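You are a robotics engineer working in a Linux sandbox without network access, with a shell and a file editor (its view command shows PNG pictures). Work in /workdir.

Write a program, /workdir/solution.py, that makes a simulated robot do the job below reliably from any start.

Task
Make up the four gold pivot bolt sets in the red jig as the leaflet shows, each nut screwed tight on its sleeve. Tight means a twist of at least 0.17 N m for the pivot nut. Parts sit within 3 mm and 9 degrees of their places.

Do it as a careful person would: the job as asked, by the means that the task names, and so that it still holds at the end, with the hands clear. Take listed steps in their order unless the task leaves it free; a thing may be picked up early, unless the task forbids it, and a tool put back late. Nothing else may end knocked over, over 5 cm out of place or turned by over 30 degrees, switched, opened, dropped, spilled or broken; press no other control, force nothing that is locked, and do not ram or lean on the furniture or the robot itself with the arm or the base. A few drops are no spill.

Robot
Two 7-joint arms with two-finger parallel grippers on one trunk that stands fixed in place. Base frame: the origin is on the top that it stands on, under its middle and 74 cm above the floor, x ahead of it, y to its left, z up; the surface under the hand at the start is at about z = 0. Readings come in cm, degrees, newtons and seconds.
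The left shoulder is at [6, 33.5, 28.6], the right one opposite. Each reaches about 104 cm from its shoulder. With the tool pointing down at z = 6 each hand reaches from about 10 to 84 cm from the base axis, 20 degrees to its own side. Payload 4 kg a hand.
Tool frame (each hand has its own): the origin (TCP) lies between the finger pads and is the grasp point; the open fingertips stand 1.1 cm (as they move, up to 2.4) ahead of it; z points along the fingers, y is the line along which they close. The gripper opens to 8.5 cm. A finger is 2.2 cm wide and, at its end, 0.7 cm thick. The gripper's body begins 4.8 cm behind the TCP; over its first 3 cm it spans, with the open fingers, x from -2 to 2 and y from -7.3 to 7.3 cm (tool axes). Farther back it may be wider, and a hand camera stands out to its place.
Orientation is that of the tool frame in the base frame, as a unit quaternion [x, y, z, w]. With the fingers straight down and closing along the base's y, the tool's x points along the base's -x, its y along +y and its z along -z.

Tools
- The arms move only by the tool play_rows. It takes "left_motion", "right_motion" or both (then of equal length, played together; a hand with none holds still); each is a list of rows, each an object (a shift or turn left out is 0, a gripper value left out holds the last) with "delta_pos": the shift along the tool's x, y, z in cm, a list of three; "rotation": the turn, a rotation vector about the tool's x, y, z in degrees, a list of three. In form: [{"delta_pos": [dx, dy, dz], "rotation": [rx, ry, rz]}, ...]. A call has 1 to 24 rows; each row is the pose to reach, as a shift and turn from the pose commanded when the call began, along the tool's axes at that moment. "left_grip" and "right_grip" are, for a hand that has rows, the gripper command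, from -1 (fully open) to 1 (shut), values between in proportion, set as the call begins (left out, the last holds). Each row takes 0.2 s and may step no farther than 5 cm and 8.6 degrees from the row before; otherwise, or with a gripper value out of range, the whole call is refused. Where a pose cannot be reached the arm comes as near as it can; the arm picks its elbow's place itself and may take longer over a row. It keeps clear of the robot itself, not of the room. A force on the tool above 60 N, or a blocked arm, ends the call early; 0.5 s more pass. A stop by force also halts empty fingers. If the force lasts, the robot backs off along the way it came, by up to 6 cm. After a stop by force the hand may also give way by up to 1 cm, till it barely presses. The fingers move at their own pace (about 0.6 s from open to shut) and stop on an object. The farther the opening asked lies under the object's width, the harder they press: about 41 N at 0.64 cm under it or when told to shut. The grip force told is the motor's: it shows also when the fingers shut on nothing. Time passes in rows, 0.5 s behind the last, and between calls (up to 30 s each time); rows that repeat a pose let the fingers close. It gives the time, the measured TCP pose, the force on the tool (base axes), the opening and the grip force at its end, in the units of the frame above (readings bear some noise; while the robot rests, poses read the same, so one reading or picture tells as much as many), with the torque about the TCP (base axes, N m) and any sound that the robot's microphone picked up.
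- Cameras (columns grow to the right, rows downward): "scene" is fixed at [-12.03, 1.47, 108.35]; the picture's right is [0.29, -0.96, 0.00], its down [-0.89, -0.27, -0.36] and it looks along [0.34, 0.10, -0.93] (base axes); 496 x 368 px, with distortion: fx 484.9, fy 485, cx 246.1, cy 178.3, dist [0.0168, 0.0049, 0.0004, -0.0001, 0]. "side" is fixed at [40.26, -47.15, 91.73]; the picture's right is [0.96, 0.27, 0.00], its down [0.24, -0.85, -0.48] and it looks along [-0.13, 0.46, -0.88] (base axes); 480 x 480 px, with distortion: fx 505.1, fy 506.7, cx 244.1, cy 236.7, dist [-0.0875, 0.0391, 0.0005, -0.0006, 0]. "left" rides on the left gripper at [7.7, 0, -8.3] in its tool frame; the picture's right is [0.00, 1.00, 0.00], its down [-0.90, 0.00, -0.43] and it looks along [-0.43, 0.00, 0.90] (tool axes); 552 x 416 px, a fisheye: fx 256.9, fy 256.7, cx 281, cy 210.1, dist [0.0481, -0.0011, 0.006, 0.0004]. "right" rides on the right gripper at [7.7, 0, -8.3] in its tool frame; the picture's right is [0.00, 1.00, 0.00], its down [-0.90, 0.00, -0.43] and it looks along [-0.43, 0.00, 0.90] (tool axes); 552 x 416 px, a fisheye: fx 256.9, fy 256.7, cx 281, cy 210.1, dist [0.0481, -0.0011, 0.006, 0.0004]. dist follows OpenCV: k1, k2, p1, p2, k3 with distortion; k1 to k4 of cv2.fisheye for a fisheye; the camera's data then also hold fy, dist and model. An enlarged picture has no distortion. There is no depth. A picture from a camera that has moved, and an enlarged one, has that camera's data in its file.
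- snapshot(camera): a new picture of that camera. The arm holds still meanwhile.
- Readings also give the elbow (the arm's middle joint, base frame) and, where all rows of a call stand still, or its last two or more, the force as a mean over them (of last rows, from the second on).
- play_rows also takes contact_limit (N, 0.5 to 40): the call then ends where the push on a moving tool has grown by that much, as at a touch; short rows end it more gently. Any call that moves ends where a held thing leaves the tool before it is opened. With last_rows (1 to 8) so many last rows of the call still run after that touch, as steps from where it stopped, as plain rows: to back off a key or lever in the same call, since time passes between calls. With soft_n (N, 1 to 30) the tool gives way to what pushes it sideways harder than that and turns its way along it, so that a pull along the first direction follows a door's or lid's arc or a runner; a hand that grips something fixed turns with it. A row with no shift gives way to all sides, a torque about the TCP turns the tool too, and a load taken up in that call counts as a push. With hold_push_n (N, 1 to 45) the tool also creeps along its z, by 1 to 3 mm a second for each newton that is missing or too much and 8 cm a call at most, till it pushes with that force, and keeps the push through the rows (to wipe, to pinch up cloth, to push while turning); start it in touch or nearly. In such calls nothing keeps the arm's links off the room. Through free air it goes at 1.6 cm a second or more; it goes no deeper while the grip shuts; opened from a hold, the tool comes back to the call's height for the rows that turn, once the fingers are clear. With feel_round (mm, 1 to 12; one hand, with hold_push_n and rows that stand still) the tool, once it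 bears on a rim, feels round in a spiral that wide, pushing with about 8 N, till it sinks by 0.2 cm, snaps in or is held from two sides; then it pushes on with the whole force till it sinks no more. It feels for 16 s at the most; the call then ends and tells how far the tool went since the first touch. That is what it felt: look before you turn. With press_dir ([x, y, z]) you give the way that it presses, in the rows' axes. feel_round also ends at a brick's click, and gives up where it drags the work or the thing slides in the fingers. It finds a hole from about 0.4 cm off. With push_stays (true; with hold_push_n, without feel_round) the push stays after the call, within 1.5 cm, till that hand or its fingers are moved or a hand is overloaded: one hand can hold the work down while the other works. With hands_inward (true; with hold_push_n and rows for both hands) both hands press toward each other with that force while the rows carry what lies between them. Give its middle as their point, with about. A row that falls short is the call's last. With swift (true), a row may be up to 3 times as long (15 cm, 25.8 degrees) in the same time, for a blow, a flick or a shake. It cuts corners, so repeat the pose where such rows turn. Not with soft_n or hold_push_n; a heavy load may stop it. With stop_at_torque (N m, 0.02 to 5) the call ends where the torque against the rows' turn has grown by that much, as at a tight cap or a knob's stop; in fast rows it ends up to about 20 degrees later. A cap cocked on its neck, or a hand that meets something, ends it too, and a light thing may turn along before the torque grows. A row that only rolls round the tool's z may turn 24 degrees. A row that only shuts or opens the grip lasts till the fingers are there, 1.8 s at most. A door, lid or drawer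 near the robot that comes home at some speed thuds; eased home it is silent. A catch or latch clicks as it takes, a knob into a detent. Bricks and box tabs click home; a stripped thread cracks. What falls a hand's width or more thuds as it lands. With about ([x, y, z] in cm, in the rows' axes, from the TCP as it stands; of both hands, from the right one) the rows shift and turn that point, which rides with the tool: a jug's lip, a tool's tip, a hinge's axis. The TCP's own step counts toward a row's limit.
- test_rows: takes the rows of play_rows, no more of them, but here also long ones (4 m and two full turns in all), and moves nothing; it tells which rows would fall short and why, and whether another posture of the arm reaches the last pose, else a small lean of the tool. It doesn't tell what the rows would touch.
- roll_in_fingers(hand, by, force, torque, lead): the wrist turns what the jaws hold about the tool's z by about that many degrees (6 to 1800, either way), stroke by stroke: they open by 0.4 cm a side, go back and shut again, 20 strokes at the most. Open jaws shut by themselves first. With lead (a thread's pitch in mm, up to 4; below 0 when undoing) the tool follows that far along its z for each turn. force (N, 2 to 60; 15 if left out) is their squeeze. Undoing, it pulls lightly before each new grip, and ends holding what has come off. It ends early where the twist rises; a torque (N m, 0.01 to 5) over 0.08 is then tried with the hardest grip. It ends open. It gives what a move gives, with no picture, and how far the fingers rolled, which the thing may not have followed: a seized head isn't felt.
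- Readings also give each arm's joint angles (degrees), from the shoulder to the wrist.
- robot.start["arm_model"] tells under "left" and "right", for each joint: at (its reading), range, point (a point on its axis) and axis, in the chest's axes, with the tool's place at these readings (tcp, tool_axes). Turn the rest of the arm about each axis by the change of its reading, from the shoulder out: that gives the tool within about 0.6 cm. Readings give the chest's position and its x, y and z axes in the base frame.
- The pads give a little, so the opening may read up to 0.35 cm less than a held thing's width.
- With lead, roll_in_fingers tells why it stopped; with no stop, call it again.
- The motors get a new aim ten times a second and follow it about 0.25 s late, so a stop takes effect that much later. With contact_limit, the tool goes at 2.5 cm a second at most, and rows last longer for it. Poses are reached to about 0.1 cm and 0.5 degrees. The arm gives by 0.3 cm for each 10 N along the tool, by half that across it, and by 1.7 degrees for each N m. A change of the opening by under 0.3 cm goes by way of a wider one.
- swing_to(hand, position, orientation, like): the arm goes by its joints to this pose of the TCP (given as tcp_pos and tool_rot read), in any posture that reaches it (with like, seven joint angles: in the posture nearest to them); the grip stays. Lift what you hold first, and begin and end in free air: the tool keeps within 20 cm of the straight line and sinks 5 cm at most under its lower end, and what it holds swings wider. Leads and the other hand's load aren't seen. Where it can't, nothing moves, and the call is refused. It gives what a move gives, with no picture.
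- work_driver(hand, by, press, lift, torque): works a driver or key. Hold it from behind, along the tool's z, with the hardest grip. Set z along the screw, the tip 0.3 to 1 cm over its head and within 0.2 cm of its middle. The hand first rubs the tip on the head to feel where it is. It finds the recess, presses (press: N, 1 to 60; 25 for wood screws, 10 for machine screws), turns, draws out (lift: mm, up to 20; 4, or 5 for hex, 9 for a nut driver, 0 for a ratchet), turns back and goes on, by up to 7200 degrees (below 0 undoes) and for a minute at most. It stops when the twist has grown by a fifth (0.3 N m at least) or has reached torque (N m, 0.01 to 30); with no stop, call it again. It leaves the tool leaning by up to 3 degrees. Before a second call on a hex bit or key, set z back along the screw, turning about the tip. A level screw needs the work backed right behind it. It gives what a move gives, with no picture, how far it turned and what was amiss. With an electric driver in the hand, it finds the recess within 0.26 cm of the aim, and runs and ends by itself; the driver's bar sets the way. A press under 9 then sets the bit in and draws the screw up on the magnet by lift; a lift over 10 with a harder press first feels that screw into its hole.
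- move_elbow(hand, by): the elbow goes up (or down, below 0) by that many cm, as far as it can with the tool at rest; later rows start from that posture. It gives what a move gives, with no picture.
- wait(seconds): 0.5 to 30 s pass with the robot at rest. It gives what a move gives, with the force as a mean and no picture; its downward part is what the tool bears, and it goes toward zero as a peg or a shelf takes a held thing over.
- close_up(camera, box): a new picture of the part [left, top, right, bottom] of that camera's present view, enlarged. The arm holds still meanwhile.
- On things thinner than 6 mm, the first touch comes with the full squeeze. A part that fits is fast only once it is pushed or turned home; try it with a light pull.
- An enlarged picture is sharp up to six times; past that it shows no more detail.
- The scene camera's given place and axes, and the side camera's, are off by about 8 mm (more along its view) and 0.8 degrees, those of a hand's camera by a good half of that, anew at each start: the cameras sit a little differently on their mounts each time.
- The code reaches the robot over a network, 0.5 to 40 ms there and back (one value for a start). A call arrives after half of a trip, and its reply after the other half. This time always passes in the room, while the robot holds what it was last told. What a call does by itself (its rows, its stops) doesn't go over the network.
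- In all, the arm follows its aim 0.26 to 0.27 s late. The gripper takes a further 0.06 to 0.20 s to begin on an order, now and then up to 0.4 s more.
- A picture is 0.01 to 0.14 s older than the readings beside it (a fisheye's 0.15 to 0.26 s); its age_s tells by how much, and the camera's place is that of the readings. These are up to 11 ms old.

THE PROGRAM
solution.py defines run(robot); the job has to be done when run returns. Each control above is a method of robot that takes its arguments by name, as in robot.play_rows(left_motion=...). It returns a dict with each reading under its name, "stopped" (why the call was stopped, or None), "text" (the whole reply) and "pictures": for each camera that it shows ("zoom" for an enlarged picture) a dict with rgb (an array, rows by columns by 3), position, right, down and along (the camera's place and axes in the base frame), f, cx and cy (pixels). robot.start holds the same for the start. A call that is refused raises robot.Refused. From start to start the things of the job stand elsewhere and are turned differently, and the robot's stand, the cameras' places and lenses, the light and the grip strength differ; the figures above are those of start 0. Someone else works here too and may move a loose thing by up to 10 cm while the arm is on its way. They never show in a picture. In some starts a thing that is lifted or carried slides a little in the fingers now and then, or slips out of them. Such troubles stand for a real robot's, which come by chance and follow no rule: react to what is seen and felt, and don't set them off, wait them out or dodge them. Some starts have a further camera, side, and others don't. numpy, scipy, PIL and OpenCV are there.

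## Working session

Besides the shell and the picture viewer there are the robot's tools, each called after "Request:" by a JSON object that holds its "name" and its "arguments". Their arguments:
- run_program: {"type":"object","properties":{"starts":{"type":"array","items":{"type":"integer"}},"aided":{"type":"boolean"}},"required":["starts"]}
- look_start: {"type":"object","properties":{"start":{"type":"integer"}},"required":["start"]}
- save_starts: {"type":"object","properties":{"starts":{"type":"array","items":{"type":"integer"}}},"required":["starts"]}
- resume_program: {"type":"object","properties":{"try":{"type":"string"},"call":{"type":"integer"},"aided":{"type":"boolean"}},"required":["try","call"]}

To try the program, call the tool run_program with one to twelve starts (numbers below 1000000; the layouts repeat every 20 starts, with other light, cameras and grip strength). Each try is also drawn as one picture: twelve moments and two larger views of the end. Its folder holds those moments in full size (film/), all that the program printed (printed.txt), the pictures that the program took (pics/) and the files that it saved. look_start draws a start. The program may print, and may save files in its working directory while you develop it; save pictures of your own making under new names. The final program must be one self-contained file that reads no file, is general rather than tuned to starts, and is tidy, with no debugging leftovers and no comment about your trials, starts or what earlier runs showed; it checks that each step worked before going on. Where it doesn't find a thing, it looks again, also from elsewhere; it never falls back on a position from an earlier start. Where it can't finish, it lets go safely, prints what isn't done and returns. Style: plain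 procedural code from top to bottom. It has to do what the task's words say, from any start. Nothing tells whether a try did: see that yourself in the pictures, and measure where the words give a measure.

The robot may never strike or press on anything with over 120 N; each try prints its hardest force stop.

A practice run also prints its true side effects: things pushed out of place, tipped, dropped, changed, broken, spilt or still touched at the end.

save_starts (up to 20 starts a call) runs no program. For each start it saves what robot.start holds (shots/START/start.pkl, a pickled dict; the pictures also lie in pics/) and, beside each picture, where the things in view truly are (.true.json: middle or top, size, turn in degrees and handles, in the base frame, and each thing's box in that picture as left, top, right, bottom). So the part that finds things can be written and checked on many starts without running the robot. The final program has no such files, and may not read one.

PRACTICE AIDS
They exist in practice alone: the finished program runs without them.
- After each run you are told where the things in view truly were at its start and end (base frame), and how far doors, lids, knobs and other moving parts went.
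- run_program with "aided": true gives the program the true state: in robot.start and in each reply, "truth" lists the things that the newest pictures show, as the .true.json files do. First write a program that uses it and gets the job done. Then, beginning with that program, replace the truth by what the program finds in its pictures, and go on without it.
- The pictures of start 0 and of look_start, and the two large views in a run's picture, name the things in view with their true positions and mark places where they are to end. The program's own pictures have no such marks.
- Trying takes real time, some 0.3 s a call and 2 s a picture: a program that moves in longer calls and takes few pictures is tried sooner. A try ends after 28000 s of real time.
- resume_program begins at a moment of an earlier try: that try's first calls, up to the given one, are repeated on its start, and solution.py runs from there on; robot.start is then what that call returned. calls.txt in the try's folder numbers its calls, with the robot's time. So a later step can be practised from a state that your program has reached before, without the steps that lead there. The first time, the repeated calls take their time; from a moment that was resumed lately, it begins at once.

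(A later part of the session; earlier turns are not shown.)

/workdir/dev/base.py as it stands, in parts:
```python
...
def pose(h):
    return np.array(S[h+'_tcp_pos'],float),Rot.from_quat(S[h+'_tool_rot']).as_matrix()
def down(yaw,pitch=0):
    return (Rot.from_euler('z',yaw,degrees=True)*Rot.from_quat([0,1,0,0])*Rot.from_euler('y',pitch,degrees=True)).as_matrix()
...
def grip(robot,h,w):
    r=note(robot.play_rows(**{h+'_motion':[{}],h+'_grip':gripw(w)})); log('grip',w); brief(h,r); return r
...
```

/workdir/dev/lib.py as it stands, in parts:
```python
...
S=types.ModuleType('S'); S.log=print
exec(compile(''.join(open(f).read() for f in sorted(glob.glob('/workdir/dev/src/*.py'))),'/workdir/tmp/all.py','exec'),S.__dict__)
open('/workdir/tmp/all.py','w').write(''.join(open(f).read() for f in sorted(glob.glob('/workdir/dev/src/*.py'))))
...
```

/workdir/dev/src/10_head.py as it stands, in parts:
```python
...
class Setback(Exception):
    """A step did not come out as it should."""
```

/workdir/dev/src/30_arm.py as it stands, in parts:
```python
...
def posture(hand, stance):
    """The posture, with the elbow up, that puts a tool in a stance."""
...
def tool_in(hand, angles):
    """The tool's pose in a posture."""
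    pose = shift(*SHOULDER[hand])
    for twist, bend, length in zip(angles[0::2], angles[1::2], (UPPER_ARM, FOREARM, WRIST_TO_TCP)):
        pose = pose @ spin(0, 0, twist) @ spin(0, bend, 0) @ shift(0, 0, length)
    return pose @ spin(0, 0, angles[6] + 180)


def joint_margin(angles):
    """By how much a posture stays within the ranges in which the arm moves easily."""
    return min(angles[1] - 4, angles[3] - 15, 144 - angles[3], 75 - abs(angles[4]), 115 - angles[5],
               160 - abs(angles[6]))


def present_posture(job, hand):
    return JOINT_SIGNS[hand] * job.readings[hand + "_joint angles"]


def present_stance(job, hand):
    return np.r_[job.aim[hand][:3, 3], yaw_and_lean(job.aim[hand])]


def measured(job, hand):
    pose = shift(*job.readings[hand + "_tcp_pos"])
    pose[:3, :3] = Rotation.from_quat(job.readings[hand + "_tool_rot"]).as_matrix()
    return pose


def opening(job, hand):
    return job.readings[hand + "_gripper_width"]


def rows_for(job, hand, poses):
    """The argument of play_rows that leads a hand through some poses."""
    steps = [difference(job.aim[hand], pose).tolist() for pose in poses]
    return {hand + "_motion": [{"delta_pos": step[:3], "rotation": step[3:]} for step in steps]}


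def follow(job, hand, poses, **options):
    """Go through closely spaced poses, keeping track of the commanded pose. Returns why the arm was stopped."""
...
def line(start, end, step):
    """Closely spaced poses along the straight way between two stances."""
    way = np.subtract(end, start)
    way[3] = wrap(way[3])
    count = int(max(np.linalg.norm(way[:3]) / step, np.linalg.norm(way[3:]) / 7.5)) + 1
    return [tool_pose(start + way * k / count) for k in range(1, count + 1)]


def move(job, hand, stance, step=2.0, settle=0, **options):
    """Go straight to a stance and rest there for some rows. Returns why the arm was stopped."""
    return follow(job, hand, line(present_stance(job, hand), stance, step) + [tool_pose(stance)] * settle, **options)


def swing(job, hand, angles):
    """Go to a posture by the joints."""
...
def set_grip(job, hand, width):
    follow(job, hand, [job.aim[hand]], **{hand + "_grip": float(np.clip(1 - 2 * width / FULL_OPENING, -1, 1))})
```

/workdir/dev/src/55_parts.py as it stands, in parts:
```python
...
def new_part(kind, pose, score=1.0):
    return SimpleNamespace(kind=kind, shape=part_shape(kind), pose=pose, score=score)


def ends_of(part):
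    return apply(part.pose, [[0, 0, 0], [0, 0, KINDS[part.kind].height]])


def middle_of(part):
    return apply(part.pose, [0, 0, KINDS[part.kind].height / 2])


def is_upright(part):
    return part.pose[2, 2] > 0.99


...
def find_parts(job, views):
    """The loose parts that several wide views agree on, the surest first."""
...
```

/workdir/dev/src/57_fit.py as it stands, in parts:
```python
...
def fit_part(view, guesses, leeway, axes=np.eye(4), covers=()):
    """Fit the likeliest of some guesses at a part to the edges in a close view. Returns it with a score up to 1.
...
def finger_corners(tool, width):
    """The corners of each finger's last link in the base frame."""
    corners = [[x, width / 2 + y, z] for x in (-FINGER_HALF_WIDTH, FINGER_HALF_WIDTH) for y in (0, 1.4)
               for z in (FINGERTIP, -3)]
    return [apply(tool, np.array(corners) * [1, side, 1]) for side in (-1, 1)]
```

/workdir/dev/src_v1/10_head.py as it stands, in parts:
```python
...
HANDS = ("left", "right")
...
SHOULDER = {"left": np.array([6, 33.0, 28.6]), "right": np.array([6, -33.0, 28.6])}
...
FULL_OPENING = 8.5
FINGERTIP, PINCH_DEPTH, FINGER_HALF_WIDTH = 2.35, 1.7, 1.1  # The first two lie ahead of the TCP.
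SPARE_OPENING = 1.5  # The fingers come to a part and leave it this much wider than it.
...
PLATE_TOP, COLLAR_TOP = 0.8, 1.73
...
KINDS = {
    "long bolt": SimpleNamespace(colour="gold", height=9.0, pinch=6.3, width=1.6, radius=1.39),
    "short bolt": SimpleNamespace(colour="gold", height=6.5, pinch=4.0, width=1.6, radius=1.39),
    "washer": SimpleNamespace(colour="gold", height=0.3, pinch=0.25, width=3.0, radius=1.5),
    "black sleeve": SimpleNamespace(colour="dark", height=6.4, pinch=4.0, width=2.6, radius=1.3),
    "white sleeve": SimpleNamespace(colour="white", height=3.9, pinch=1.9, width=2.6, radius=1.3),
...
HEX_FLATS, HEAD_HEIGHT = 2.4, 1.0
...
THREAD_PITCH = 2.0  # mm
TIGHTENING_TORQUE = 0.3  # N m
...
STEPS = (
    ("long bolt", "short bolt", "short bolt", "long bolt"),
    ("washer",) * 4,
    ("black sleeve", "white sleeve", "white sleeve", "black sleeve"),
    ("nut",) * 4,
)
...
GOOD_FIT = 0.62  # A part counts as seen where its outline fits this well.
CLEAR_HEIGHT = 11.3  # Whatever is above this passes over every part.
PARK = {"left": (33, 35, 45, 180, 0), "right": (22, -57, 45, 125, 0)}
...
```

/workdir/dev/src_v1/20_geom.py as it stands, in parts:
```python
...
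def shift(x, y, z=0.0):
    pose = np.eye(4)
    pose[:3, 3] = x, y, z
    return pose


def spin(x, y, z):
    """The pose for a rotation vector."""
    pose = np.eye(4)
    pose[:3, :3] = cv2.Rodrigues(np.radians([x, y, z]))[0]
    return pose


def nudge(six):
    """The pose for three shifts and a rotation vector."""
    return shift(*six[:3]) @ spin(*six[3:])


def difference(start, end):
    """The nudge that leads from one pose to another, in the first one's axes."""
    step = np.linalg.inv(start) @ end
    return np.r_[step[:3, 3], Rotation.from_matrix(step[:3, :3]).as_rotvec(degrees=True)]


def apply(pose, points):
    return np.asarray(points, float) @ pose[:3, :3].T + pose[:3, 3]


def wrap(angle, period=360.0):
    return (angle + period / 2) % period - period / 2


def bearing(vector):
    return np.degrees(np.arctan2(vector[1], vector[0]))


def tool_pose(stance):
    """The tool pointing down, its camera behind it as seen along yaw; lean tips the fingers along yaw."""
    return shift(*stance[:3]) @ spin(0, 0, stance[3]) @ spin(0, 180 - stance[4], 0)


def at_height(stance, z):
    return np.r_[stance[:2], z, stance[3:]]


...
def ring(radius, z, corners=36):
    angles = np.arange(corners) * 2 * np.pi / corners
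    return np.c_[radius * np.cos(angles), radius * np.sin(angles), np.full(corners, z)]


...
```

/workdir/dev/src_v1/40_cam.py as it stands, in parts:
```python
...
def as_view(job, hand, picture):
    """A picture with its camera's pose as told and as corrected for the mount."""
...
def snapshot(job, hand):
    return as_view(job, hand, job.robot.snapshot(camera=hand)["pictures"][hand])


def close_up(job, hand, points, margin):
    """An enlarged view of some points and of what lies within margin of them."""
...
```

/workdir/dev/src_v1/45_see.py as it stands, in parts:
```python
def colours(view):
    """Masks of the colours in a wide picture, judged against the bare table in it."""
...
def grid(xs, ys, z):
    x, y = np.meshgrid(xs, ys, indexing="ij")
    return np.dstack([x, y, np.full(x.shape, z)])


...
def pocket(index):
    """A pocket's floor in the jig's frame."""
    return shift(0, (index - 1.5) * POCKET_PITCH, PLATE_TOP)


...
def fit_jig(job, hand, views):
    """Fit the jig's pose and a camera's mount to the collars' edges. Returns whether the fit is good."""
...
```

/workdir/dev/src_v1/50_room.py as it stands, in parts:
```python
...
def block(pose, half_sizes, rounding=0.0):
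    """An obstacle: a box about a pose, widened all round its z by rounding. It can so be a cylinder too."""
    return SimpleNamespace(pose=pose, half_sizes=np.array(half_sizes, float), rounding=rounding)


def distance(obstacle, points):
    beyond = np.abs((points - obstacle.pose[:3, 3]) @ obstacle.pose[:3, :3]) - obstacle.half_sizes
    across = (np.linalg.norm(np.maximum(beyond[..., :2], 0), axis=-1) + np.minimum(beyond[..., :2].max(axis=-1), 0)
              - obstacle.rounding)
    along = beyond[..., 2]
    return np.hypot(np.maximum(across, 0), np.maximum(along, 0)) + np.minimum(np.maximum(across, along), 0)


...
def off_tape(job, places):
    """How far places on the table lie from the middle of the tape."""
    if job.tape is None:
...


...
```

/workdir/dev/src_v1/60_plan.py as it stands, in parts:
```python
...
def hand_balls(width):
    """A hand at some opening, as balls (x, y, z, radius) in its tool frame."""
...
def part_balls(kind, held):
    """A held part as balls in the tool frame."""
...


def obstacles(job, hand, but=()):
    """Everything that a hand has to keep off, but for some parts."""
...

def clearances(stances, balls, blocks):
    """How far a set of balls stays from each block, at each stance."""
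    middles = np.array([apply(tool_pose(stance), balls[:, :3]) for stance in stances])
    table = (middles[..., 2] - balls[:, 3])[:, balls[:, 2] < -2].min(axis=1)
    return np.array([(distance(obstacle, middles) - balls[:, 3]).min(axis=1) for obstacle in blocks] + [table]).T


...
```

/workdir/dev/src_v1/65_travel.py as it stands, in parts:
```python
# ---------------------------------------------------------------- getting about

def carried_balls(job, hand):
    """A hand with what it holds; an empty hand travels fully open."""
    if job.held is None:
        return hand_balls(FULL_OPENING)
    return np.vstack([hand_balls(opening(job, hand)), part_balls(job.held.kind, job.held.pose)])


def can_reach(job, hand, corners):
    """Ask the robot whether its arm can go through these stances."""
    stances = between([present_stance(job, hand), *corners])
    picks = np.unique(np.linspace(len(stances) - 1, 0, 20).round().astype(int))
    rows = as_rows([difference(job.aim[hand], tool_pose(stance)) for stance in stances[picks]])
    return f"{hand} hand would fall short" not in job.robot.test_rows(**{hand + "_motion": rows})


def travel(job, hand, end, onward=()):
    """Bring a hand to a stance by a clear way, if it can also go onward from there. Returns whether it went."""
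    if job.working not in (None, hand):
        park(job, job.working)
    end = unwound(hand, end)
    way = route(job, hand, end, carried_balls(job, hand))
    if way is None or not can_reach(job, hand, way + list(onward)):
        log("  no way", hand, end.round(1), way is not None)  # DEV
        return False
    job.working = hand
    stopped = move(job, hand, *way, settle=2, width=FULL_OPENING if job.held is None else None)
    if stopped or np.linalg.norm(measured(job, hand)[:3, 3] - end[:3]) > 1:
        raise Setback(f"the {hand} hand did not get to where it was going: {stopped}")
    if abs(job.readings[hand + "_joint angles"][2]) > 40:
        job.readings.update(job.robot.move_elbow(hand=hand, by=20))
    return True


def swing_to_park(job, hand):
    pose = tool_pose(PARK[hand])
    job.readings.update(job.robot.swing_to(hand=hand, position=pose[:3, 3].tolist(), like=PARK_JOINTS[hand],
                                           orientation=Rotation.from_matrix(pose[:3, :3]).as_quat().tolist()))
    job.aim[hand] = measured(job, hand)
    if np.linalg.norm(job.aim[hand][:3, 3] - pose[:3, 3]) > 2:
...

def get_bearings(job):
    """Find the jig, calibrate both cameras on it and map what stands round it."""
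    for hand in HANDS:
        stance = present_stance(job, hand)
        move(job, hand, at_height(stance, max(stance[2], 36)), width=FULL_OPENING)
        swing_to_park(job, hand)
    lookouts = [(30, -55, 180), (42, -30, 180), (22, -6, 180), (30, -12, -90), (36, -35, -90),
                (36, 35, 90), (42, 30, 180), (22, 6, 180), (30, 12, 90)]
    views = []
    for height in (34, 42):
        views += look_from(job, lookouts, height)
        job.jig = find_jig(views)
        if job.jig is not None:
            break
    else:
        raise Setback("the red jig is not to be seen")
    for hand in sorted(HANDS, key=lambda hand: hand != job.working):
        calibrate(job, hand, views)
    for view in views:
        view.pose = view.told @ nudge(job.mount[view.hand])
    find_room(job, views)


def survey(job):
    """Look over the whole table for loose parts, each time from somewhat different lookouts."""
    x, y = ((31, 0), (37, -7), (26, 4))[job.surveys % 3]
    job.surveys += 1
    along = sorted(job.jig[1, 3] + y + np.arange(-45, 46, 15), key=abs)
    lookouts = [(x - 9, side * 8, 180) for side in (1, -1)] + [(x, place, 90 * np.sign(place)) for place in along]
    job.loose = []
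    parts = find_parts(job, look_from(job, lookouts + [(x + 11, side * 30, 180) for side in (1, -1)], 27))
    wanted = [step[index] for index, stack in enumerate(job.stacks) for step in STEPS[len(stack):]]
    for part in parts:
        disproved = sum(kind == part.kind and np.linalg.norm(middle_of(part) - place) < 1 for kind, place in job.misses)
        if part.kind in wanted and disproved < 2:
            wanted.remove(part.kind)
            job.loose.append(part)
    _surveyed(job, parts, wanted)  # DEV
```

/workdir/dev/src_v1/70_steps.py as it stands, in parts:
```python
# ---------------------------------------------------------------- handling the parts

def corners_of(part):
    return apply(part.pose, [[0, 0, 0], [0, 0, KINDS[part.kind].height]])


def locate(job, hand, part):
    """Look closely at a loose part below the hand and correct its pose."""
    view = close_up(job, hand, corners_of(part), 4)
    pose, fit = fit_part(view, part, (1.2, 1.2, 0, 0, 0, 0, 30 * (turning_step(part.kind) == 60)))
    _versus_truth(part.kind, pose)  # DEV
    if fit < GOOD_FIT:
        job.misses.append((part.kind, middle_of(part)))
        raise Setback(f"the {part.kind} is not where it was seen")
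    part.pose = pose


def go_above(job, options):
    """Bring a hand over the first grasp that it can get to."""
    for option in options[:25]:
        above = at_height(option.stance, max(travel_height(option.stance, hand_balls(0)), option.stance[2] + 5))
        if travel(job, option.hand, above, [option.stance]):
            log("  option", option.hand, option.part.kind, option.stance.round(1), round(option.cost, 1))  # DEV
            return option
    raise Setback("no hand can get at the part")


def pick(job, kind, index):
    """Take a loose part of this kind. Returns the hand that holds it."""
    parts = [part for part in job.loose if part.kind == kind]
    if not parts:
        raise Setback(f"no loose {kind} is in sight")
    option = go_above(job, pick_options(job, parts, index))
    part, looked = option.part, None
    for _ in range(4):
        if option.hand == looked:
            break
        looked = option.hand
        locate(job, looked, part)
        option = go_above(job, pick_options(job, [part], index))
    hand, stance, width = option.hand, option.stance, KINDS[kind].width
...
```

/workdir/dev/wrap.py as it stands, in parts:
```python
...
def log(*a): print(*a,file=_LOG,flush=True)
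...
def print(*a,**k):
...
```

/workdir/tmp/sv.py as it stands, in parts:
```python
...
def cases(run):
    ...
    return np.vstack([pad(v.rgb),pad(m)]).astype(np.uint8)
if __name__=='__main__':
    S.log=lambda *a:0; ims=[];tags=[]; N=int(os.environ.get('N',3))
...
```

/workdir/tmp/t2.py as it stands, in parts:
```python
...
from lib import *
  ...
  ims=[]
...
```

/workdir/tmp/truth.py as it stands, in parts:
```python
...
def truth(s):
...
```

```bash
cd /workdir; python3 - <<'EOF'
f='dev/src/60_plan.py'
s=open(f).read()
s=s[:s.index('def clearances')]+'''def clearances(poses, balls, blocks):
    """How far balls in the tool frame stay from each block and, last, from the table, at each of the tool's poses."""
    middles = np.array([apply(pose, balls[:, :3]) for pose in poses])
    table = (middles[..., 2] - balls[:, 3])[:, balls[:, 2] < -2].min(axis=1)
    return np.array([(distance(obstacle, middles) - balls[:, 3]).min(axis=1) for obstacle in blocks] + [table]).T


def ranked(job, hand, stances, part, but=()):
    """Those stances that a hand can come straight down to for a part, each with a cost, the cheapest first."""
    columns = [np.linspace(stance, at_height(stance, stance[2] + CLEAR_HEIGHT), 5) for stance in stances]
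    margins = np.array([min(joint_margin(posture(hand, end)) for end in column[::4]) for column in columns])
    if not np.any(margins > 0):
        return []
    columns, margins = np.array(columns)[margins > 0], margins[margins > 0]
    gaps = clearances(map(tool_pose, np.vstack(columns)), hand_balls(KINDS[part.kind].width + SPARE_OPENING),
                      obstacles(job, hand, [part, *but])).reshape(len(columns), 5, -1).min(axis=1)
    options = [(8 * np.exp(-gap / 0.8).sum() + 2 * np.exp(-margin / 10) + abs(stance[4]) / 12
                + abs(posture(hand, stance)[6] - present_posture(job, hand)[6]) / 250, stance)
               for stance, gap, margin in zip(columns[:, 0], gaps, margins) if gap.min() > 0.1]
    return sorted(options, key=lambda option: option[0])


def grasps(part):
    """The stances in which the fingers could take a part, closing across its axis."""
    if is_upright(part):
        pinch = apply(part.pose, [0, 0, KINDS[part.kind].pinch])
        yaws = bearing(part.pose[:, 0]) + np.arange(0, 360, 60 if part.kind == "nut" else 15)
        leans = (0, 12, -12, 24, -24, 36, -36)
    else:
        pinch = middle_of(part)
        yaws = bearing(part.pose[:, 2]) + np.array([0, 180])
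        leans = (0, 15, -15, 32, -32, 45, -45, 58, -58)
    stances = []
    for lean in leans:
        lowest = FINGERTIP * np.cos(np.radians(lean)) + FINGER_HALF_WIDTH * np.sin(np.radians(abs(lean))) + 0.2
        for yaw in yaws:
            x, y, z = apply(tool_pose([*pinch, yaw, lean]), [0, 0, -PINCH_DEPTH])
            stances.append(np.array([x, y, max(z, lowest), yaw, lean]))
    return stances


def in_fingers(tool, part):
    """A part's pose in the frame of a tool that takes it. Where its ends are alike, the farther one is its foot."""
    held = np.linalg.inv(tool) @ part.pose
    if held[2, 2] > 0 and "bolt" not in part.kind:
        held = held @ shift(0, 0, KINDS[part.kind].height) @ spin(180, 0, 0)
    return shift(0, -held[1, 3]) @ held


def standing_lean(held):
    """The tool's lean at which a held part is upright."""
    return np.degrees(np.arctan2(-held[0, 2], -held[2, 2]))


def standing(kind, held, place, yaw):
    """The stance near a yaw that stands a held part on a place; a bolt's corners go along that place's x."""
    lean = standing_lean(held)
    if "bolt" in kind:
        yaw -= wrap(bearing((tool_pose([0, 0, 0, yaw, lean]) @ held)[:, 0]) - bearing(place[:, 0]), 60)
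    return np.r_[place[:3, 3] - (tool_pose([0, 0, 0, yaw, lean]) @ held)[:3, 3], yaw, lean]


def seat(job, hand, index):
    """Where the next part of a set belongs, as this hand reckons it."""
    below = sum(HEAD_HEIGHT if "bolt" in part.kind else KINDS[part.kind].height for part in job.stacks[index])
    return job.jig_for[hand] @ pocket(index) @ shift(0, 0, below)


def tip_height(index):
    return PLATE_TOP + KINDS[STEPS[0][index]].height


def release_place(job, hand, kind, index):
    """How far down the fingers bring a part: a nut to the bolt's tip, a washer as far as the hand can go."""
    place = seat(job, hand, index)
    if kind == "nut":
        place[2, 3] = tip_height(index)
    if kind == "washer":
        place[2, 3] = max(COLLAR_TOP + 0.9, tip_height(index) - 6)
    return place


def stroke_start(hand, place):
    """The yaw from which a stroke about a place has the wrist's rest position in its middle."""
    return bearing(place[:3, 3] - SHOULDER[hand]) + 180 + STROKE / 2


def fittings(job, hand, part, held, index):
    """The ways to put a held part into its set, the best first."""
    place = release_place(job, hand, part.kind, index)
    yaws = np.arange(0, 360, 60 if "bolt" in part.kind else 15) if abs(standing_lean(held)) < 40 else []
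    if part.kind == "nut":
        yaws = [stroke_start(hand, place)] if abs(standing_lean(held)) < 5 and abs(held[0, 3]) < 0.35 else []
    return ranked(job, hand, [standing(part.kind, held, place, yaw) for yaw in yaws], part, job.stacks[index])


def pick_options(job, parts, index):
    """The ways to take one of these parts for a set, the best first; best are those that need no second grip."""
    options = []
    for hand in HANDS:
        for part in parts:
            leans = []
            for cost, stance in ranked(job, hand, grasps(part), part):
                leans.append(stance[4])
                if leans.count(stance[4]) <= 2:
                    held = in_fingers(tool_pose(stance), part)
                    onward = is_upright(part) and fittings(job, hand, part, held, index)
                    cost += onward[0][0] if onward else 20 if abs(standing_lean(held)) < MOST_LEAN else 50
                    options.append(SimpleNamespace(cost=cost + 0.8 * (hand != job.working), hand=hand, part=part,
                                                   stance=stance))
    return sorted(options, key=lambda option: option.cost)


def free_spots(job, hand):
    """Places on the bare table within a hand's easy reach, the roomiest first."""
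    spots = grid(np.arange(14, 48, 3.0), np.arange(-36, 37, 3.0), 0).reshape(-1, 3)
    room = np.min([distance(obstacle, spots) for obstacle in obstacles(job, hand)] + [off_tape(job, spots)], axis=0)
    merit = np.minimum(room, 9) - 0.15 * np.abs(np.linalg.norm(spots[:, :2] - SHOULDER[hand][:2], axis=1) - 35)
    return [shift(*spots[k]) for k in np.argsort(-merit)[:40] if room[k] > 3]


def placings(job, hand, part, spot):
    """The ways to stand a held part on a spot or, if the grip rules that out, to lay it ready for a better grip."""
    lean = standing_lean(part.pose)
    if abs(lean) < MOST_LEAN:
        stances = [standing(part.kind, part.pose, spot @ spin(0, 0, yaw), yaw) for yaw in range(0, 360, 15)]
        return ranked(job, hand, stances, part)
    stances = []
    for yaw in range(0, 360, 30):
        stance = np.array([0, 0, 0, yaw, lean - 90 * np.sign(lean)])
        middle = apply(tool_pose(stance), middle_of(part))
        stance[:3] = spot[:3, 3] + [0, 0, KINDS[part.kind].radius] - middle
        laid = new_part(part.kind, tool_pose(stance) @ part.pose)
        better = [grasp for grasp in grasps(laid) if abs(standing_lean(in_fingers(tool_pose(grasp), laid))) < 50]
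        if any(ranked(job, either, better, laid) for either in HANDS):
            stances.append(stance)
    return ranked(job, hand, stances, part)


def route(job, hand, end, balls):
    """The postures through which an arm can swing to a stance above the parts; None if no way is clear."""
    start, goal = present_posture(job, hand), posture(hand, end)
    blocks = obstacles(job, hand, job.loose) + [block(np.eye(4), (300, 300, CLEAR_HEIGHT - 1))]
    gaps = clearances([tool_in(hand, start), tool_in(hand, goal)], balls, blocks)
    if joint_margin(goal) < 0 or gaps[1].min() < 0.3:
        return None
    needed = np.minimum(gaps.min(axis=0) - 0.3, 3)
    ways = [[start, goal]]
    for rise in (2, 10, 20):
        for reach in (30, 38, 46):
            z = max(end[2], job.aim[hand][2, 3]) + rise
            drawn_in = posture(hand, [SHOULDER[hand][0] + reach, SHOULDER[hand][1], z, 180, 0])
            first, last = (np.r_[angles[0], drawn_in[1:6], angles[6]] for angles in (start, goal))
            if joint_margin(drawn_in) > 0:
                ways += [[start, *vias, goal] for vias in ([first], [last], [(first + last) / 2], [first, last])]
    for way in sorted(ways, key=lambda way: (np.abs(np.diff(way, axis=0)).max(axis=1) + 15).sum()):
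        passed = np.vstack([np.linspace(*leg, 16) for leg in zip(way, way[1:])])
        short_legs = np.abs(np.diff(way, axis=0)[:, 0]).max() < 80
        if short_legs and np.all(clearances([tool_in(hand, angles) for angles in passed], balls, blocks) > needed):
            return way[1:]
    return None


'''
open(f,'w').write(s)

f='dev/src/65_travel.py'
s=open(f).read()
s='''# ---------------------------------------------------------------- getting about

def carried_balls(job, hand):
    """A hand with what it holds; an empty hand may open and shut on its way."""
    if job.held is None:
        return np.vstack([hand_balls(0), hand_balls(FULL_OPENING)])
    return np.vstack([hand_balls(opening(job, hand)), part_balls(job.held.kind, job.held.pose)])


def above(job, hand, stance):
    """The same stance, raised so that the hand with what it holds passes over every part."""
    balls = carried_balls(job, hand)
    lowest = (balls[:, :3] @ tool_pose(stance)[2, :3] - balls[:, 3]).min()
    return at_height(stance, max(stance[2], CLEAR_HEIGHT - lowest))


def rise(job, hand):
    """Go straight up till the hand is clear of the parts."""
    stance = present_stance(job, hand)
    if above(job, hand, stance)[2] > stance[2] + 0.4 and move(job, hand, above(job, hand, stance), settle=1):
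        raise Setback(f"the {hand} hand was stopped on its way up")


def travel(job, hand, end):
    """Bring a hand to a stance above the parts by a clear way, and open it if empty. Returns whether it got there."""
    if job.working not in (None, hand):
        park(job, job.working)
    rise(job, hand)
    way = route(job, hand, end, carried_balls(job, hand))
    if way is None:
        log("  no way", hand, np.round(end, 1), round(joint_margin(posture(hand, end))))  # DEV
        return False
    job.working = hand
    try:
        for angles in way:
            swing(job, hand, angles)
    except job.robot.Refused:
        return False
    set_grip(job, hand, FULL_OPENING if job.held is None else 0)
    return True


def can_reach(job, hand, stance):
    """Ask the robot whether its arm can go straight on to a stance."""
    rows = rows_for(job, hand, line(present_stance(job, hand), stance, 3))
    return f"{hand} hand would fall short" not in job.robot.test_rows(**rows)


def park(job, hand):
    """Take a hand up and out of the other one's way."""
    if not travel(job, hand, PARK[hand]):
        move(job, hand, at_height(present_stance(job, hand), PARK[hand][2]))
        swing(job, hand, posture(hand, PARK[hand]))
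    job.working = None


def look_from(job, lookouts, height):
    """Wide views from lookouts given as x, y and yaw. Each is taken by the hand on its side, farther out if need be."""
    views = []
    for hand in sorted(HANDS, key=lambda hand: hand != job.working):
        for x, y, yaw in [lookout for lookout in lookouts if (lookout[1] > 0) == (hand == "left")]:
            stances = [(x + farther, y, height, yaw, 0) for farther in range(14)]
            stances = [stance for stance in stances if joint_margin(posture(hand, stance)) > 0]
            if stances and travel(job, hand, stances[0]):
                views.append(snapshot(job, hand))
                views[-1].masks = colours(views[-1])
    return views


def calibrate(job, hand, views):
    """Look at the jig from several sides, to learn where it is for this hand and how the camera sits."""
    azimuth = bearing(job.jig[:3, 3] - SHOULDER[hand])
    views = [view for view in views if view.hand == hand]
    for lift in (0, 3):
        for x, y, z, turn in ((0, 6, 14, -125), (-2, 0, 24, -60), (0, -6, 14, -40), (0, 6, 14, 40),
                              (-2, 0, 24, 60), (0, -6, 14, 125)):
            stances = [[*apply(job.jig, [x + farther, y, z + lift]), azimuth + turn + 180, 0] for farther in (0, 4, 8)]
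            if any(travel(job, hand, stance) for stance in stances):
                views.append(close_up(job, hand, [apply(job.jig, [0, y / 2, PLATE_TOP])], 11))
        if fit_jig(job, hand, views):
            job.jig_for[hand] = job.jig
            return
    raise Setback(f"the {hand} camera does not show the jig's pockets clearly")


'''+s[s.index('def get_bearings'):]
s=s.replace('''        move(job, hand, at_height(stance, max(stance[2], 36)), width=FULL_OPENING)
        swing_to_park(job, hand)
''','''        move(job, hand, at_height(stance, max(stance[2], 36)))
        swing(job, hand, posture(hand, PARK[hand]))
''')
s=s.replace('''    along = sorted(job.jig[1, 3] + y + np.arange(-45, 46, 15), key=abs)
    lookouts = [(x - 9, side * 8, 180) for side in (1, -1)] + [(x, place, 90 * np.sign(place)) for place in along]
    job.loose = []
    parts = find_parts(job, look_from(job, lookouts + [(x + 11, side * 30, 180) for side in (1, -1)], 27))
''','''    lookouts = [(x + ahead, side * aside, 180) for ahead, aside in ((11, 30 + y), (-9, 8)) for side in (1, -1)]
    lookouts += [(x, at, 90 * np.sign(at)) for at in sorted(job.jig[1, 3] + y + np.arange(-45, 46, 15), key=abs)]
    job.loose = []
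    parts = find_parts(job, look_from(job, lookouts, 27))
''')
open(f,'w').write(s)

open('dev/src/70_steps.py','w').write('''# ---------------------------------------------------------------- handling the parts

def locate(job, hand, part):
    """Look closely at a loose part below the hand and correct its pose."""
    view = close_up(job, hand, ends_of(part), 4)
    alike = [kind for kind in KINDS if kind == part.kind or "bolt" in kind and "bolt" in part.kind]
    twist = 30 * ("bolt" in part.kind or part.kind == "nut")
    leeway = (1.2, 1.2, 0, 0, 0, 0, twist) if is_upright(part) else (1.2, 1.2, 0, 0, 0, 15, 0)
    turns = [0] if is_upright(part) else range(-15, 16, 5)
    seen = fit_part(view, [new_part(kind, about(middle_of(part), spin(0, 0, turn)) @ part.pose)
                           for kind in alike for turn in turns], leeway)
    if seen.score < GOOD_FIT or seen.kind != part.kind:
        job.misses.append(part)
        raise Setback(f"the {part.kind} is not where it was seen")
    part.pose = seen.pose


def go_above(job, options):
    """Bring a hand over the first grasp that it can get to."""
    for option in options[:25]:
        hand, stance = option.hand, option.stance
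        if travel(job, hand, above(job, hand, stance + [0, 0, 6, 0, 0])) and can_reach(job, hand, stance):
            log("  option", hand, option.part.kind, stance.round(1), round(option.cost, 1))  # DEV
            return option
    raise Setback("no hand can get at the part")


def is_gripping(job, hand, kind):
    widest = 2 * KINDS[kind].radius if kind == "nut" else KINDS[kind].width
    return KINDS[kind].width - 0.35 < opening(job, hand) < widest + 0.2


def close_on(job, hand, part, stance):
    """Come down over a part and shut the fingers on it. For one that lies flat they first feel for the ground."""
    set_grip(job, hand, KINDS[part.kind].width + SPARE_OPENING)
    near = max(stance[2] + 1, ends_of(part)[:, 2].max() + FINGERTIP + 1.5)
    if near < present_stance(job, hand)[2]:
        move(job, hand, at_height(stance, near), step=1.5)
    move(job, hand, stance, step=0.5, settle=1, contact_limit=6)
    if present_stance(job, hand)[2] > stance[2] + 0.3:
        raise Setback(f"the fingers met something on their way down to the {part.kind}")
    if middle_of(part)[2] < 0.5:
        move(job, hand, stance - [0, 0, 0.7, 0, 0], step=0.05, contact_limit=3)
        move(job, hand, present_stance(job, hand) + [0, 0, 0.1, 0, 0])
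    tool = measured(job, hand)
    set_grip(job, hand, 0)
    if not is_gripping(job, hand, part.kind):
        raise Setback(f"the fingers did not close on the {part.kind}")
    return in_fingers(tool, part)


def pick(job, kind, index):
    """Take a loose part of this kind, for choice the one last put down. Returns the hand that holds it."""
    parts = [part for part in job.loose if part.kind == kind]
    if not parts:
        raise Setback(f"no loose {kind} is in sight")
    option = go_above(job, pick_options(job, parts, index))
    part, looked = option.part, None
    for _ in range(4):
        if option.hand == looked:
            break
        looked = option.hand
        locate(job, looked, part)
        option = go_above(job, pick_options(job, [part], index))
    job.held = new_part(kind, close_on(job, option.hand, part, option.stance))
    job.loose = [other for other in job.loose if other is not part]
    if move(job, option.hand, option.stance + [0, 0, 2, 0, 0], step=0.7):
        raise Setback(f"the {kind} did not come up")
    return option.hand


def held_part(job, hand):
    """The part in the fingers, in the base frame."""
    return new_part(job.held.kind, measured(job, hand) @ job.held.pose)


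def check_hold(job, hand):
    """Look closely at the part in the fingers, which may have slid, and correct its pose. Returns if it was seen."""
    tool, part = measured(job, hand), held_part(job, hand)
    if not is_gripping(job, hand, part.kind):
        raise Setback(f"the {part.kind} has left the fingers")
    view = close_up(job, hand, [*ends_of(part), part.pose[:3, 3] - [0, 0, 2]], 2.7)
    covers, twist = finger_corners(tool, opening(job, hand)), 12 * ("bolt" in part.kind)
    seen = fit_part(view, [part], (0.15, 0.05, 0.01, 0, 0.1, 0, twist), tool, covers)
    if seen.score < 0.85:
        pinch, height = apply(tool, [0, 0, PINCH_DEPTH]), KINDS[part.kind].height
        guesses = [new_part(part.kind, about(pinch, spin(*tilt * tool[:3, 1])) @ shift(0, 0, -drop) @ part.pose)
                   for drop in np.arange(-0.4, min(height / 2, 2.5), 0.4) for tilt in range(-24, 25, 6)]
        slid = fit_part(view, guesses, (0.6, 0.05, 0.1, 0, 3, 0, twist), tool, covers)
        seen = slid if slid.score > seen.score + 0.1 else seen
    if seen.score > GOOD_FIT:
        job.held.pose = np.linalg.inv(tool) @ seen.pose
    return seen.score > GOOD_FIT


def let_go(job, hand):
    """Open the fingers a little and rise straight up."""
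    set_grip(job, hand, opening(job, hand) + SPARE_OPENING * (job.readings[hand + "_grip_force"] > 5))
    job.held = None
    rise(job, hand)


def set_down(job, hand):
    """Put the held part on a free spot, where it can be taken afresh."""
    part = job.held
    rise(job, hand)
    check_hold(job, hand)
    for spot in free_spots(job, hand):
        for cost, stance in placings(job, hand, part, spot)[:2]:
            if travel(job, hand, above(job, hand, stance)) and can_reach(job, hand, stance):
                log("  placing", stance.round(1), round(cost, 1))  # DEV
                move(job, hand, stance + [0, 0, 3, 0, 0], step=1.5)
                move(job, hand, stance - [0, 0, 1, 0, 0], step=0.2, contact_limit=4)
                put = held_part(job, hand)
                put.pose[2, 3] -= min(apply(put.pose, solid)[:, 2].min() for solid in put.shape.solids)
                job.loose.append(put)
                let_go(job, hand)
                return
    raise Setback(f"there is no free spot for the {part.kind}")


def lower(job, hand, stance, place, mouth):
    """Bring the held part down past the height of a mouth, feeling for it if need be. Returns whether it went in."""
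    kind, hang = job.held.kind, stance[2] - place[2, 3]
    move(job, hand, at_height(stance, present_stance(job, hand)[2]), step=1.5, settle=1)
    if present_stance(job, hand)[2] > mouth + hang + 3:
        move(job, hand, at_height(stance, mouth + hang + 2), step=1.5, settle=1)
    end = stance[2] - {"washer": 0, "nut": 0.7}.get(kind, 0.2)
    move(job, hand, at_height(stance, end), step=0.15 if kind == "nut" else 0.3, contact_limit=4)
    short = held_part(job, hand).pose[2, 3] - place[2, 3]
    log("  short by", round(short, 2))  # DEV
    if kind != "nut" and 0.3 < short < mouth - place[2, 3] + 0.3 and is_gripping(job, hand, kind):
        follow(job, hand, [job.aim[hand]] * 3, press_dir=(-job.aim[hand][2, :3]).tolist(), hold_push_n=8, feel_round=3)
        move(job, hand, at_height(present_stance(job, hand), end), step=0.3, contact_limit=4)
        short = held_part(job, hand).pose[2, 3] - place[2, 3]
        log("  now short by", round(short, 2))  # DEV
    return -0.45 < short < (0.1 if kind == "nut" else 0.4) and is_gripping(job, hand, kind)


def bring_in(job, hand, index):
    """Put the held part into its pocket or over its bolt. Returns False if it has to be gripped afresh."""
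    part = job.held
    place = release_place(job, hand, part.kind, index)
    for _ in range(2):
        if opening(job, hand) > KINDS[part.kind].width + 0.15:
            return False
        for cost, stance in fittings(job, hand, part, part.pose, index)[:6]:
            if travel(job, hand, above(job, hand, stance)) and can_reach(job, hand, stance):
                log("  fitting", stance.round(1), round(cost, 1))  # DEV
                break
        else:
            return False
        if not check_hold(job, hand) or not fittings(job, hand, part, part.pose, index):
            return False
        mouth = tip_height(index) if job.stacks[index] else COLLAR_TOP
        if lower(job, hand, standing(part.kind, part.pose, place, stance[3]), place, mouth):
            return True
    return False


def fetch(job, kind, index):
    """Bring a loose part to its set, changing the grip on the way if need be. Returns the hand that holds it."""
    for _ in range(5):
        hand = pick(job, kind, index)
        if bring_in(job, hand, index):
            return hand
        set_down(job, hand)
    raise Setback(f"the {kind} does not go into place")


def tighten(job, hand):
    """Turn a seated nut on by single degrees until it takes the tightening torque."""
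    for _ in range(12):
        follow(job, hand, [job.aim[hand] @ spin(0, 0, 1)] * 4)
        if job.readings[hand + "_wrist_torque"][2] > TIGHTENING_TORQUE:
            return
    raise Setback("the nut does not take the torque")


def screw_down(job, hand, index, free_thread):
    """Run the gripped nut down its bolt, stroke by stroke and slowly after the free thread, and tighten it."""
    job.held = None
    place = seat(job, hand, index)
    free_turn = 360 * max(free_thread, 0) / THREAD_PITCH
    for turned in np.arange(0, free_turn + 1080, STROKE):
        quick = np.clip(free_turn - turned, 0, STROKE)
        turns = np.r_[np.arange(0, quick, 20 if turned else 8), np.arange(quick, STROKE, 1.5), STROKE][1:]
        poses = [about(place[:3, 3], shift(0, 0, -turn * THREAD_PITCH / 360) @ spin(0, 0, -turn)) @ job.aim[hand]
                 for turn in turns]
        if follow(job, hand, poses, stop_at_torque=0.1):
            log("  turned", turned, free_turn)  # DEV
            return tighten(job, hand)
        set_grip(job, hand, HEX_FLATS + 1.2)
        back = [about(place[:3, 3], spin(0, 0, turn)) @ poses[-1] for turn in np.linspace(0, STROKE, 10)[1:]]
        follow(job, hand, back)
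        set_grip(job, hand, 0)
        if not is_gripping(job, hand, "nut"):
            raise Setback("the nut is no longer between the fingers")
    raise Setback("the nut does not come to a stop")


def look_into_set(job, hand, kind, index):
    """The next part of a set as seen from above, whether or not it is right down; None if it is not there."""
    part = new_part(kind, seat(job, hand, index))
    top = tip_height(index) if job.stacks[index] else COLLAR_TOP
    view = close_up(job, hand, [*ends_of(part), [*part.pose[:2, 3], top]], 3)
    covers = finger_corners(measured(job, hand), opening(job, hand))
    if kind == "washer":
        covers.append(np.vstack([ring(0.85, COLLAR_TOP + 0.4), ring(0.85, top)]) + [*part.pose[:2, 3], 0])
    guesses = [new_part(kind, shift(0, 0, gap) @ part.pose) for gap in np.arange(0, top - part.pose[2, 3] + 0.1, 0.3)]
    for guess in guesses:
        guess.shape.bores = []
    twist = 30 * (kind == "nut" or "bolt" in kind)
    for tried in (guesses[:1], guesses):
        seen = fit_part(view, tried, (0.05, 0.05, 0.01, 0, 0, 0, twist), covers=covers)
        if seen.score > GOOD_FIT + 0.08:
            return seen
    return None


def find_in_set(job, kind, index):
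    """Look for the next part of a set from two sides. Returns the hand above it and the part, or None for that."""
    place = job.jig @ pocket(index)
    hand = min(HANDS, key=lambda hand: abs(np.linalg.norm(place[:2, 3] - SHOULDER[hand][:2]) - 45))
    for turn in (120, 30):
        stance = np.r_[place[:2, 3], tip_height(index) + 7, stroke_start(hand, place) - turn, 0]
        seen = travel(job, hand, stance) and look_into_set(job, hand, kind, index)
        if seen:
            return hand, seen
    return hand, None


def height_over_seat(job, hand, part, index):
    return part.pose[2, 3] - seat(job, hand, index)[2, 3]


def empty_hand(job):
    """Put down whatever is still held and take the hand up."""
    hand = job.working
    if job.held is not None and is_gripping(job, hand, job.held.kind):
        set_down(job, hand)
    elif hand is not None:
        let_go(job, hand)


def try_adding(job, kind, index, after_setback):
    """Put the next part into a set. After a setback, first see what has become of it and of the loose parts."""
    hand = seen = None
    if after_setback:
        empty_hand(job)
        hand, seen = find_in_set(job, kind, index)
        if not seen:
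            survey(job)
    if seen and kind == "nut":
        yaw = stroke_start(hand, seen.pose)
        yaw -= wrap(yaw - bearing(seen.pose[:, 0]), 60)
        height = seen.pose[2, 3] + KINDS[kind].pinch + PINCH_DEPTH
        stance = np.r_[seat(job, hand, index)[:2, 3], height, yaw, 0]
        move(job, hand, at_height(stance, present_stance(job, hand)[2]))
        close_on(job, hand, seen, stance)
        screw_down(job, hand, index, height_over_seat(job, hand, seen, index) - 0.3)
    elif seen and height_over_seat(job, hand, seen, index) < 0.4:
        return
    else:
        job.loose += [seen] if seen else []
        hand = fetch(job, kind, index)
        if kind == "nut":
            screw_down(job, hand, index, FREE_THREAD)
    let_go(job, hand)
    seen = look_into_set(job, hand, kind, index)
    if not seen or height_over_seat(job, hand, seen, index) > 0.4:
        raise Setback(f"the {kind} is not to be seen in its place")


def add_part(job, kind, index):
    """Put the next part into a set, trying again after setbacks."""
    for attempt in range(5):
        try:
            log("=====", kind, index)  # DEV
            try_adding(job, kind, index, attempt > 0)
            job.stacks[index].append(new_part(kind, seat(job, job.working, index)))
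            return
        except Setback as setback:
            print(f"Set {index + 1}: {setback}.")
    empty_hand(job)


def run(robot):
    job = SimpleNamespace(robot=robot, readings=dict(robot.start), mount={hand: np.zeros(6) for hand in HANDS},
                          working=None, held=None, jig=None, jig_for={}, walls=[], leaflet=[], racks=[], tape=None,
                          loose=[], stacks=[[], [], [], []], misses=[], surveys=0)
    job.aim = {hand: measured(job, hand) for hand in HANDS}
    job.lens = {hand: as_view(job, hand, robot.start["pictures"][hand]) for hand in HANDS}
    get_bearings(job)
    survey(job)
    for done, step in enumerate(STEPS):
        for index, kind in enumerate(step):
            if len(job.stacks[index]) == done:
                add_part(job, kind, index)
    park(job, job.working)
    print("done", [len(stack) for stack in job.stacks])
''')
f='dev/src/20_geom.py'
s=open(f).read()
s=s.replace('''def difference(''','''def about(point, motion):
    """The same motion with its centre at a point."""
    return shift(*point) @ motion @ shift(*-point)


def difference(''')
open(f,'w').write(s)
f='dev/src/65_travel.py'
s=open(f).read()
s=s.replace("sum(kind == part.kind and np.linalg.norm(middle_of(part) - place) < 1 for kind, place in job.misses)","sum(miss.kind == part.kind and np.linalg.norm(middle_of(part) - middle_of(miss)) < 1 for miss in job.misses)")
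open(f,'w').write(s)
EOF
```

```text
(no output)
```

```bash
cd /workdir; cat > dev/ed.py <<'EOF'
import glob
def sub(a,b):
    fs=[f for f in glob.glob('/workdir/dev/src/*.py') if a in open(f).read()]
    assert len(fs)==1 and open(fs[0]).read().count(a)==1,(fs,a)
    s=open(fs[0]).read(); open(fs[0],'w').write(s.replace(a,b))
def func(name,new):
    """replace a whole top-level function (new may be '')"""
    import re
    for f in glob.glob('/workdir/dev/src/*.py'):
        s=open(f).read(); m=re.search(r'^def '+name+r'\(.*?(?=^\S|\Z)',s,re.S|re.M)
        if m:
            open(f,'w').write(s[:m.start()]+(new.strip('\n')+('\n' if name=='run' else '\n\n\n') if new else '')+s[m.end():]); return
    raise KeyError(name)
EOF
python3 - <<'EOF'
import sys; sys.path.insert(0,'dev')
from ed import *
sub('''    steps = [difference(job.aim[hand], pose).tolist() for pose in poses]
    return {hand + "_motion": [{"delta_pos": step[:3], "rotation": step[3:]} for step in steps]}
''','''    steps = np.array([difference(job.aim[hand], pose) for pose in poses])
    steps[:, 5] = np.unwrap(steps[:, 5], period=360)
    return {hand + "_motion": [{"delta_pos": step[:3], "rotation": step[3:]} for step in steps.round(4).tolist()]}
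''')
func('screw_down','''
def screw_down(job, hand, index, free_thread):
    """Run the gripped nut down its bolt, stroke by stroke and slowly after the free thread, and tighten it."""
    job.held = None
    axis = apply(np.linalg.inv(job.aim[hand]), [*seat(job, hand, index)[:2, 3], tip_height(index)])
    free_turn = 360 * max(free_thread, 0) / THREAD_PITCH
    for turned in np.arange(0, free_turn + 1080, STROKE):
        quick = np.clip(free_turn - turned, 0, STROKE)
        turns = np.r_[np.arange(0, quick, 22.5 if turned else 8), np.arange(quick, STROKE, 1.5), STROKE][1:]
        onward = [job.aim[hand] @ about(axis, nudge([0, 0, turn * THREAD_PITCH / 360, 0, 0, turn])) for turn in turns]
        if follow(job, hand, onward, stop_at_torque=0.1):
            log("  turned", turned, free_turn)  # DEV
            tighten(job, hand)
            return
        set_grip(job, hand, HEX_FLATS + 1.2)
        back = [job.aim[hand] @ about(axis, spin(0, 0, -turn)) for turn in np.linspace(0, STROKE, 9)[1:]]
        follow(job, hand, back)
        set_grip(job, hand, 0)
        if not is_gripping(job, hand, "nut"):
            raise Setback("the nut is no longer between the fingers")
    raise Setback("the nut does not come to a stop")
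''')
sub("if abs(standing_lean(held)) < 5 and abs(held[0, 3]) < 0.35 else []","if abs(standing_lean(held)) < 1.5 and abs(held[0, 3]) < 0.3 else []")
EOF
cat > tmp/t8.py <<'EOF'
from sv import *
def dry(job,T,verbose=True):
    job.loose=[new_part(t['name'].replace('pivot ',''),shift(*t['centre'][:2],2.6*('washer' in t['name']))@spin(0,0,t['yaw']+30)) for t in T]
    job.stacks=[[],[],[],[]]; job.working=None; job.held=None; job.jig_for={h:job.jig for h in HANDS}; job.aim={}; job.readings={}
    def put(h,st): job.aim[h]=tool_pose(st); job.readings[h+'_joint angles']=posture(h,st)*JOINT_SIGNS[h]; job.readings[h+'_gripper_width']=2
    for h in HANDS: put(h,PARK[h])
    for step in STEPS:
        for i,kind in enumerate(step):
            t=time.time(); O=pick_options(job,[p for p in job.loose if p.kind==kind],i)
            if not O: print('NONE',kind,[p.pose[:2,3] for p in job.loose if p.kind==kind]); continue
            o=O[0]; h=o.hand; w0=[1]
            if job.working not in(None,h): w0=route(job,job.working,PARK[job.working],carried_balls(job,h)); put(job.working,PARK[job.working])
            job.working=h
            ab=above(job,h,o.stance); w=route(job,h,ab,carried_balls(job,h)); put(h,ab)
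            g=clearances(map(tool_pose,np.linspace(o.stance,ab,6)),hand_balls(KINDS[kind].width+1.5),obstacles(job,h,[o.part])).min()
            job.loose=[p for p in job.loose if p is not o.part]; held=in_fingers(tool_pose(o.stance),o.part); job.held=new_part(kind,held)
            put(h,above(job,h,o.stance))
            F=fittings(job,h,o.part,held,i); w2=None
            if F:
                ab=above(job,h,F[0][1]); w2=route(job,h,ab,carried_balls(job,h)); put(h,ab)
            if verbose or o.cost>9 or not w0 or not w or not w2 or g<.6: print(' ',kind,i,h,o.stance.round(),'cost',round(o.cost,1),'gap',g.round(1),w0 and len(w0),w and len(w),F and (F[0][1][3].round(),F[0][0].round(1)),w2 and len(w2),round(time.time()-t,1))
            job.stacks[i].append(new_part(kind,seat(job,h,i))); job.held=None
if __name__=='__main__':
  for h in HANDS: print(posture(h,PARK[h]),difference(tool_in(h,posture(h,[30,3,8,40,20])),tool_pose([30,3,8,40,20])))
  S.log=lambda *a:0
  for run in sys.argv[1:]:
    job,W,L=next(cases(run)); print(run); dry(job,truth(int(run.split('start')[1])%20),run==sys.argv[1])
EOF
cd tmp; python3 t8.py 009_start20 009_start22 009_start25 009_start36 008_start9 008_start18
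```

```text
[-1.548  7.673  0.    81.092 -0.    91.235 -1.548] [ 0. -0. -0.  0.  0.  0.]
[-30.7     7.951   0.     80.763  -0.     91.286  -0.7  ] [ 0.  0.  0. -0.  0.  0.]
009_start20
  long bolt 0 right [ 26.  35.   8. 252. -12.] cost 4.0 gap 3.8 1 None (135.0, 1.8) 2 0.9
  short bolt 1 right [ 34.  15.   6. 188.   0.] cost 2.5 gap 2.9 1 1 (270.0, 1.3) 1 1.0
  short bolt 2 right [ 15.  28.   6. 138.  24.] cost 6.3 gap 2.5 1 1 (300.0, 3.8) 2 0.4
  long bolt 3 right [ 25.  41.   8. 254. -12.] cost 4.4 gap 5.1 1 1 (270.0, 1.4) 2 0.4
  washer 0 right [ 30. -14.   5. 261.   0.] cost 7.2 gap 1.0 1 1 (270.0, 1.6) 1 3.8
  washer 1 right [ 29. -19.   5. 261.   0.] cost 13.0 gap 1.0 1 1 (270.0, 5.5) 2 2.9
  washer 2 left [ 28. -30.   5.  81.   0.] cost 13.7 gap 1.0 2 1 (90.0, 6.3) 1 1.8
  washer 3 left [ 29. -25.   5.  81.   0.] cost 9.6 gap 1.0 1 1 (90.0, 3.2) 1 0.9
  black sleeve 0 left [ 41.  14.   6. 452.   0.] cost 1.1 gap 3.9 1 1 (75.0, 0.7) 1 2.1
  white sleeve 1 right [ 47. -28.   4. 185.   0.] cost 3.1 gap 4.4 1 1 (270.0, 2.1) 1 1.9
  white sleeve 2 left [  7. -12.   4. 133.   0.] cost 4.5 gap 3.5 2 2 (90.0, 3.2) 1 0.9
  black sleeve 3 left [ 34.  31.   6. 167.  12.] cost 4.4 gap 4.0 1 2 (105.0, 2.5) 1 0.8
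  nut 0 left [ 15. -10.   3.  98.   0.] cost 1.6 gap 3.3 1 1 (216.0, 1.0) 1 0.4
  nut 1 left [ 39. -17.   3. 201.   0.] cost 2.8 gap 3.3 1 1 (222.0, 2.6) 2 0.3
  nut 2 left [  18.    0.    3. -135.    0.] cost 3.6 gap 3.3 1 2 (231.0, 2.6) 1 0.2
  nut 3 left [  9. -23.   3. 241.  24.] cost 23.0 gap 2.1 1 2 [] None 0.1
009_start22
  washer 1 right [ 33. -32.   5. 242.   0.] cost 14.8 gap 1.0 1 1 (270.0, 6.4) 2 2.2
  washer 2 right [ 30. -37.   5. 242.   0.] cost 15.1 gap 1.0 1 2 (270.0, 6.1) 1 2.0
  washer 3 right [ 28. -42.   5. 242.  12.] cost 11.3 gap 0.9 1 2 (270.0, 2.7) 1 1.0
  black sleeve 3 right [ 18.  31.   6. 124.  12.] cost 4.2 gap 2.5 1 None (90.0, 1.6) 1 0.7
  nut 3 left [ 17. -30.   3. 219.  24.] cost 23.7 gap 2.8 2 1 [] None 0.1
009_start25
  washer 1 left [ 32. -10.   5.  82.   0.] cost 11.3 gap 1.0 1 1 (90.0, 6.2) 2 3.0
  washer 2 left [ 31. -21.   5.  82.   0.] cost 13.7 gap 1.0 1 2 (90.0, 6.3) 1 2.0
  washer 3 right [ 32. -15.   5. 262.   0.] cost 10.6 gap 1.0 1 1 (270.0, 1.7) 1 1.0
  nut 3 left [ 16. -25.   3. 169.  12.] cost 21.7 gap 2.6 1 2 [] None 0.1
009_start36
  washer 1 left [ 32. -27.   5. 102.   0.] cost 14.0 gap 1.0 1 1 (90.0, 6.1) 2 5.3
  washer 2 left [ 31. -21.   5. 102.   0.] cost 13.9 gap 1.0 1 2 (90.0, 6.1) 2 3.4
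  washer 3 right [ 34. -32.   5. 102.   0.] cost 11.9 gap 1.0 1 1 (270.0, 1.8) 1 1.4
  white sleeve 2 left [ 15. -35.   3. 182.  24.] cost 14.9 gap 0.9 1 1 (120.0, 8.5) 2 0.5
  black sleeve 3 right [  27.   30.    6. -103.    0.] cost 3.5 gap 1.1 1 None (270.0, 0.4) 1 1.2
  nut 3 left [ 21. -15.   3. 140.   0.] cost 21.3 gap 3.3 2 1 [] None 0.2Traceback (most recent call last):
  File "/workdir/tmp/t8.py", line 27, in <module>
    job,W,L=next(cases(run)); print(run); dry(job,truth(int(run.split('start')[1])%20),run==sys.argv[1])
            ~~~~^^^^^^^^^^^^
  File "/workdir/tmp/sv.py", line 14, in cases
    job.jig=find_jig(W)
            ~~~~~~~~^^^
  File "/workdir/tmp/all.py", line 436, in find_jig
    plate = ndimage.binary_opening(ndimage.binary_fill_holes(patch), np.ones((17, 17)))
    tmp = binary_erosion(input, structure, iterations, mask, None,
                         border_value, origin, brute_force, axes=axes)
    return _binary_erosion(input, structure, iterations, mask,
                           output, border_value, origin, 0, brute_force, axes)
    raise RuntimeError('structure and input must have same dimensionality')
RuntimeError: structure and input must have same dimensionality
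```

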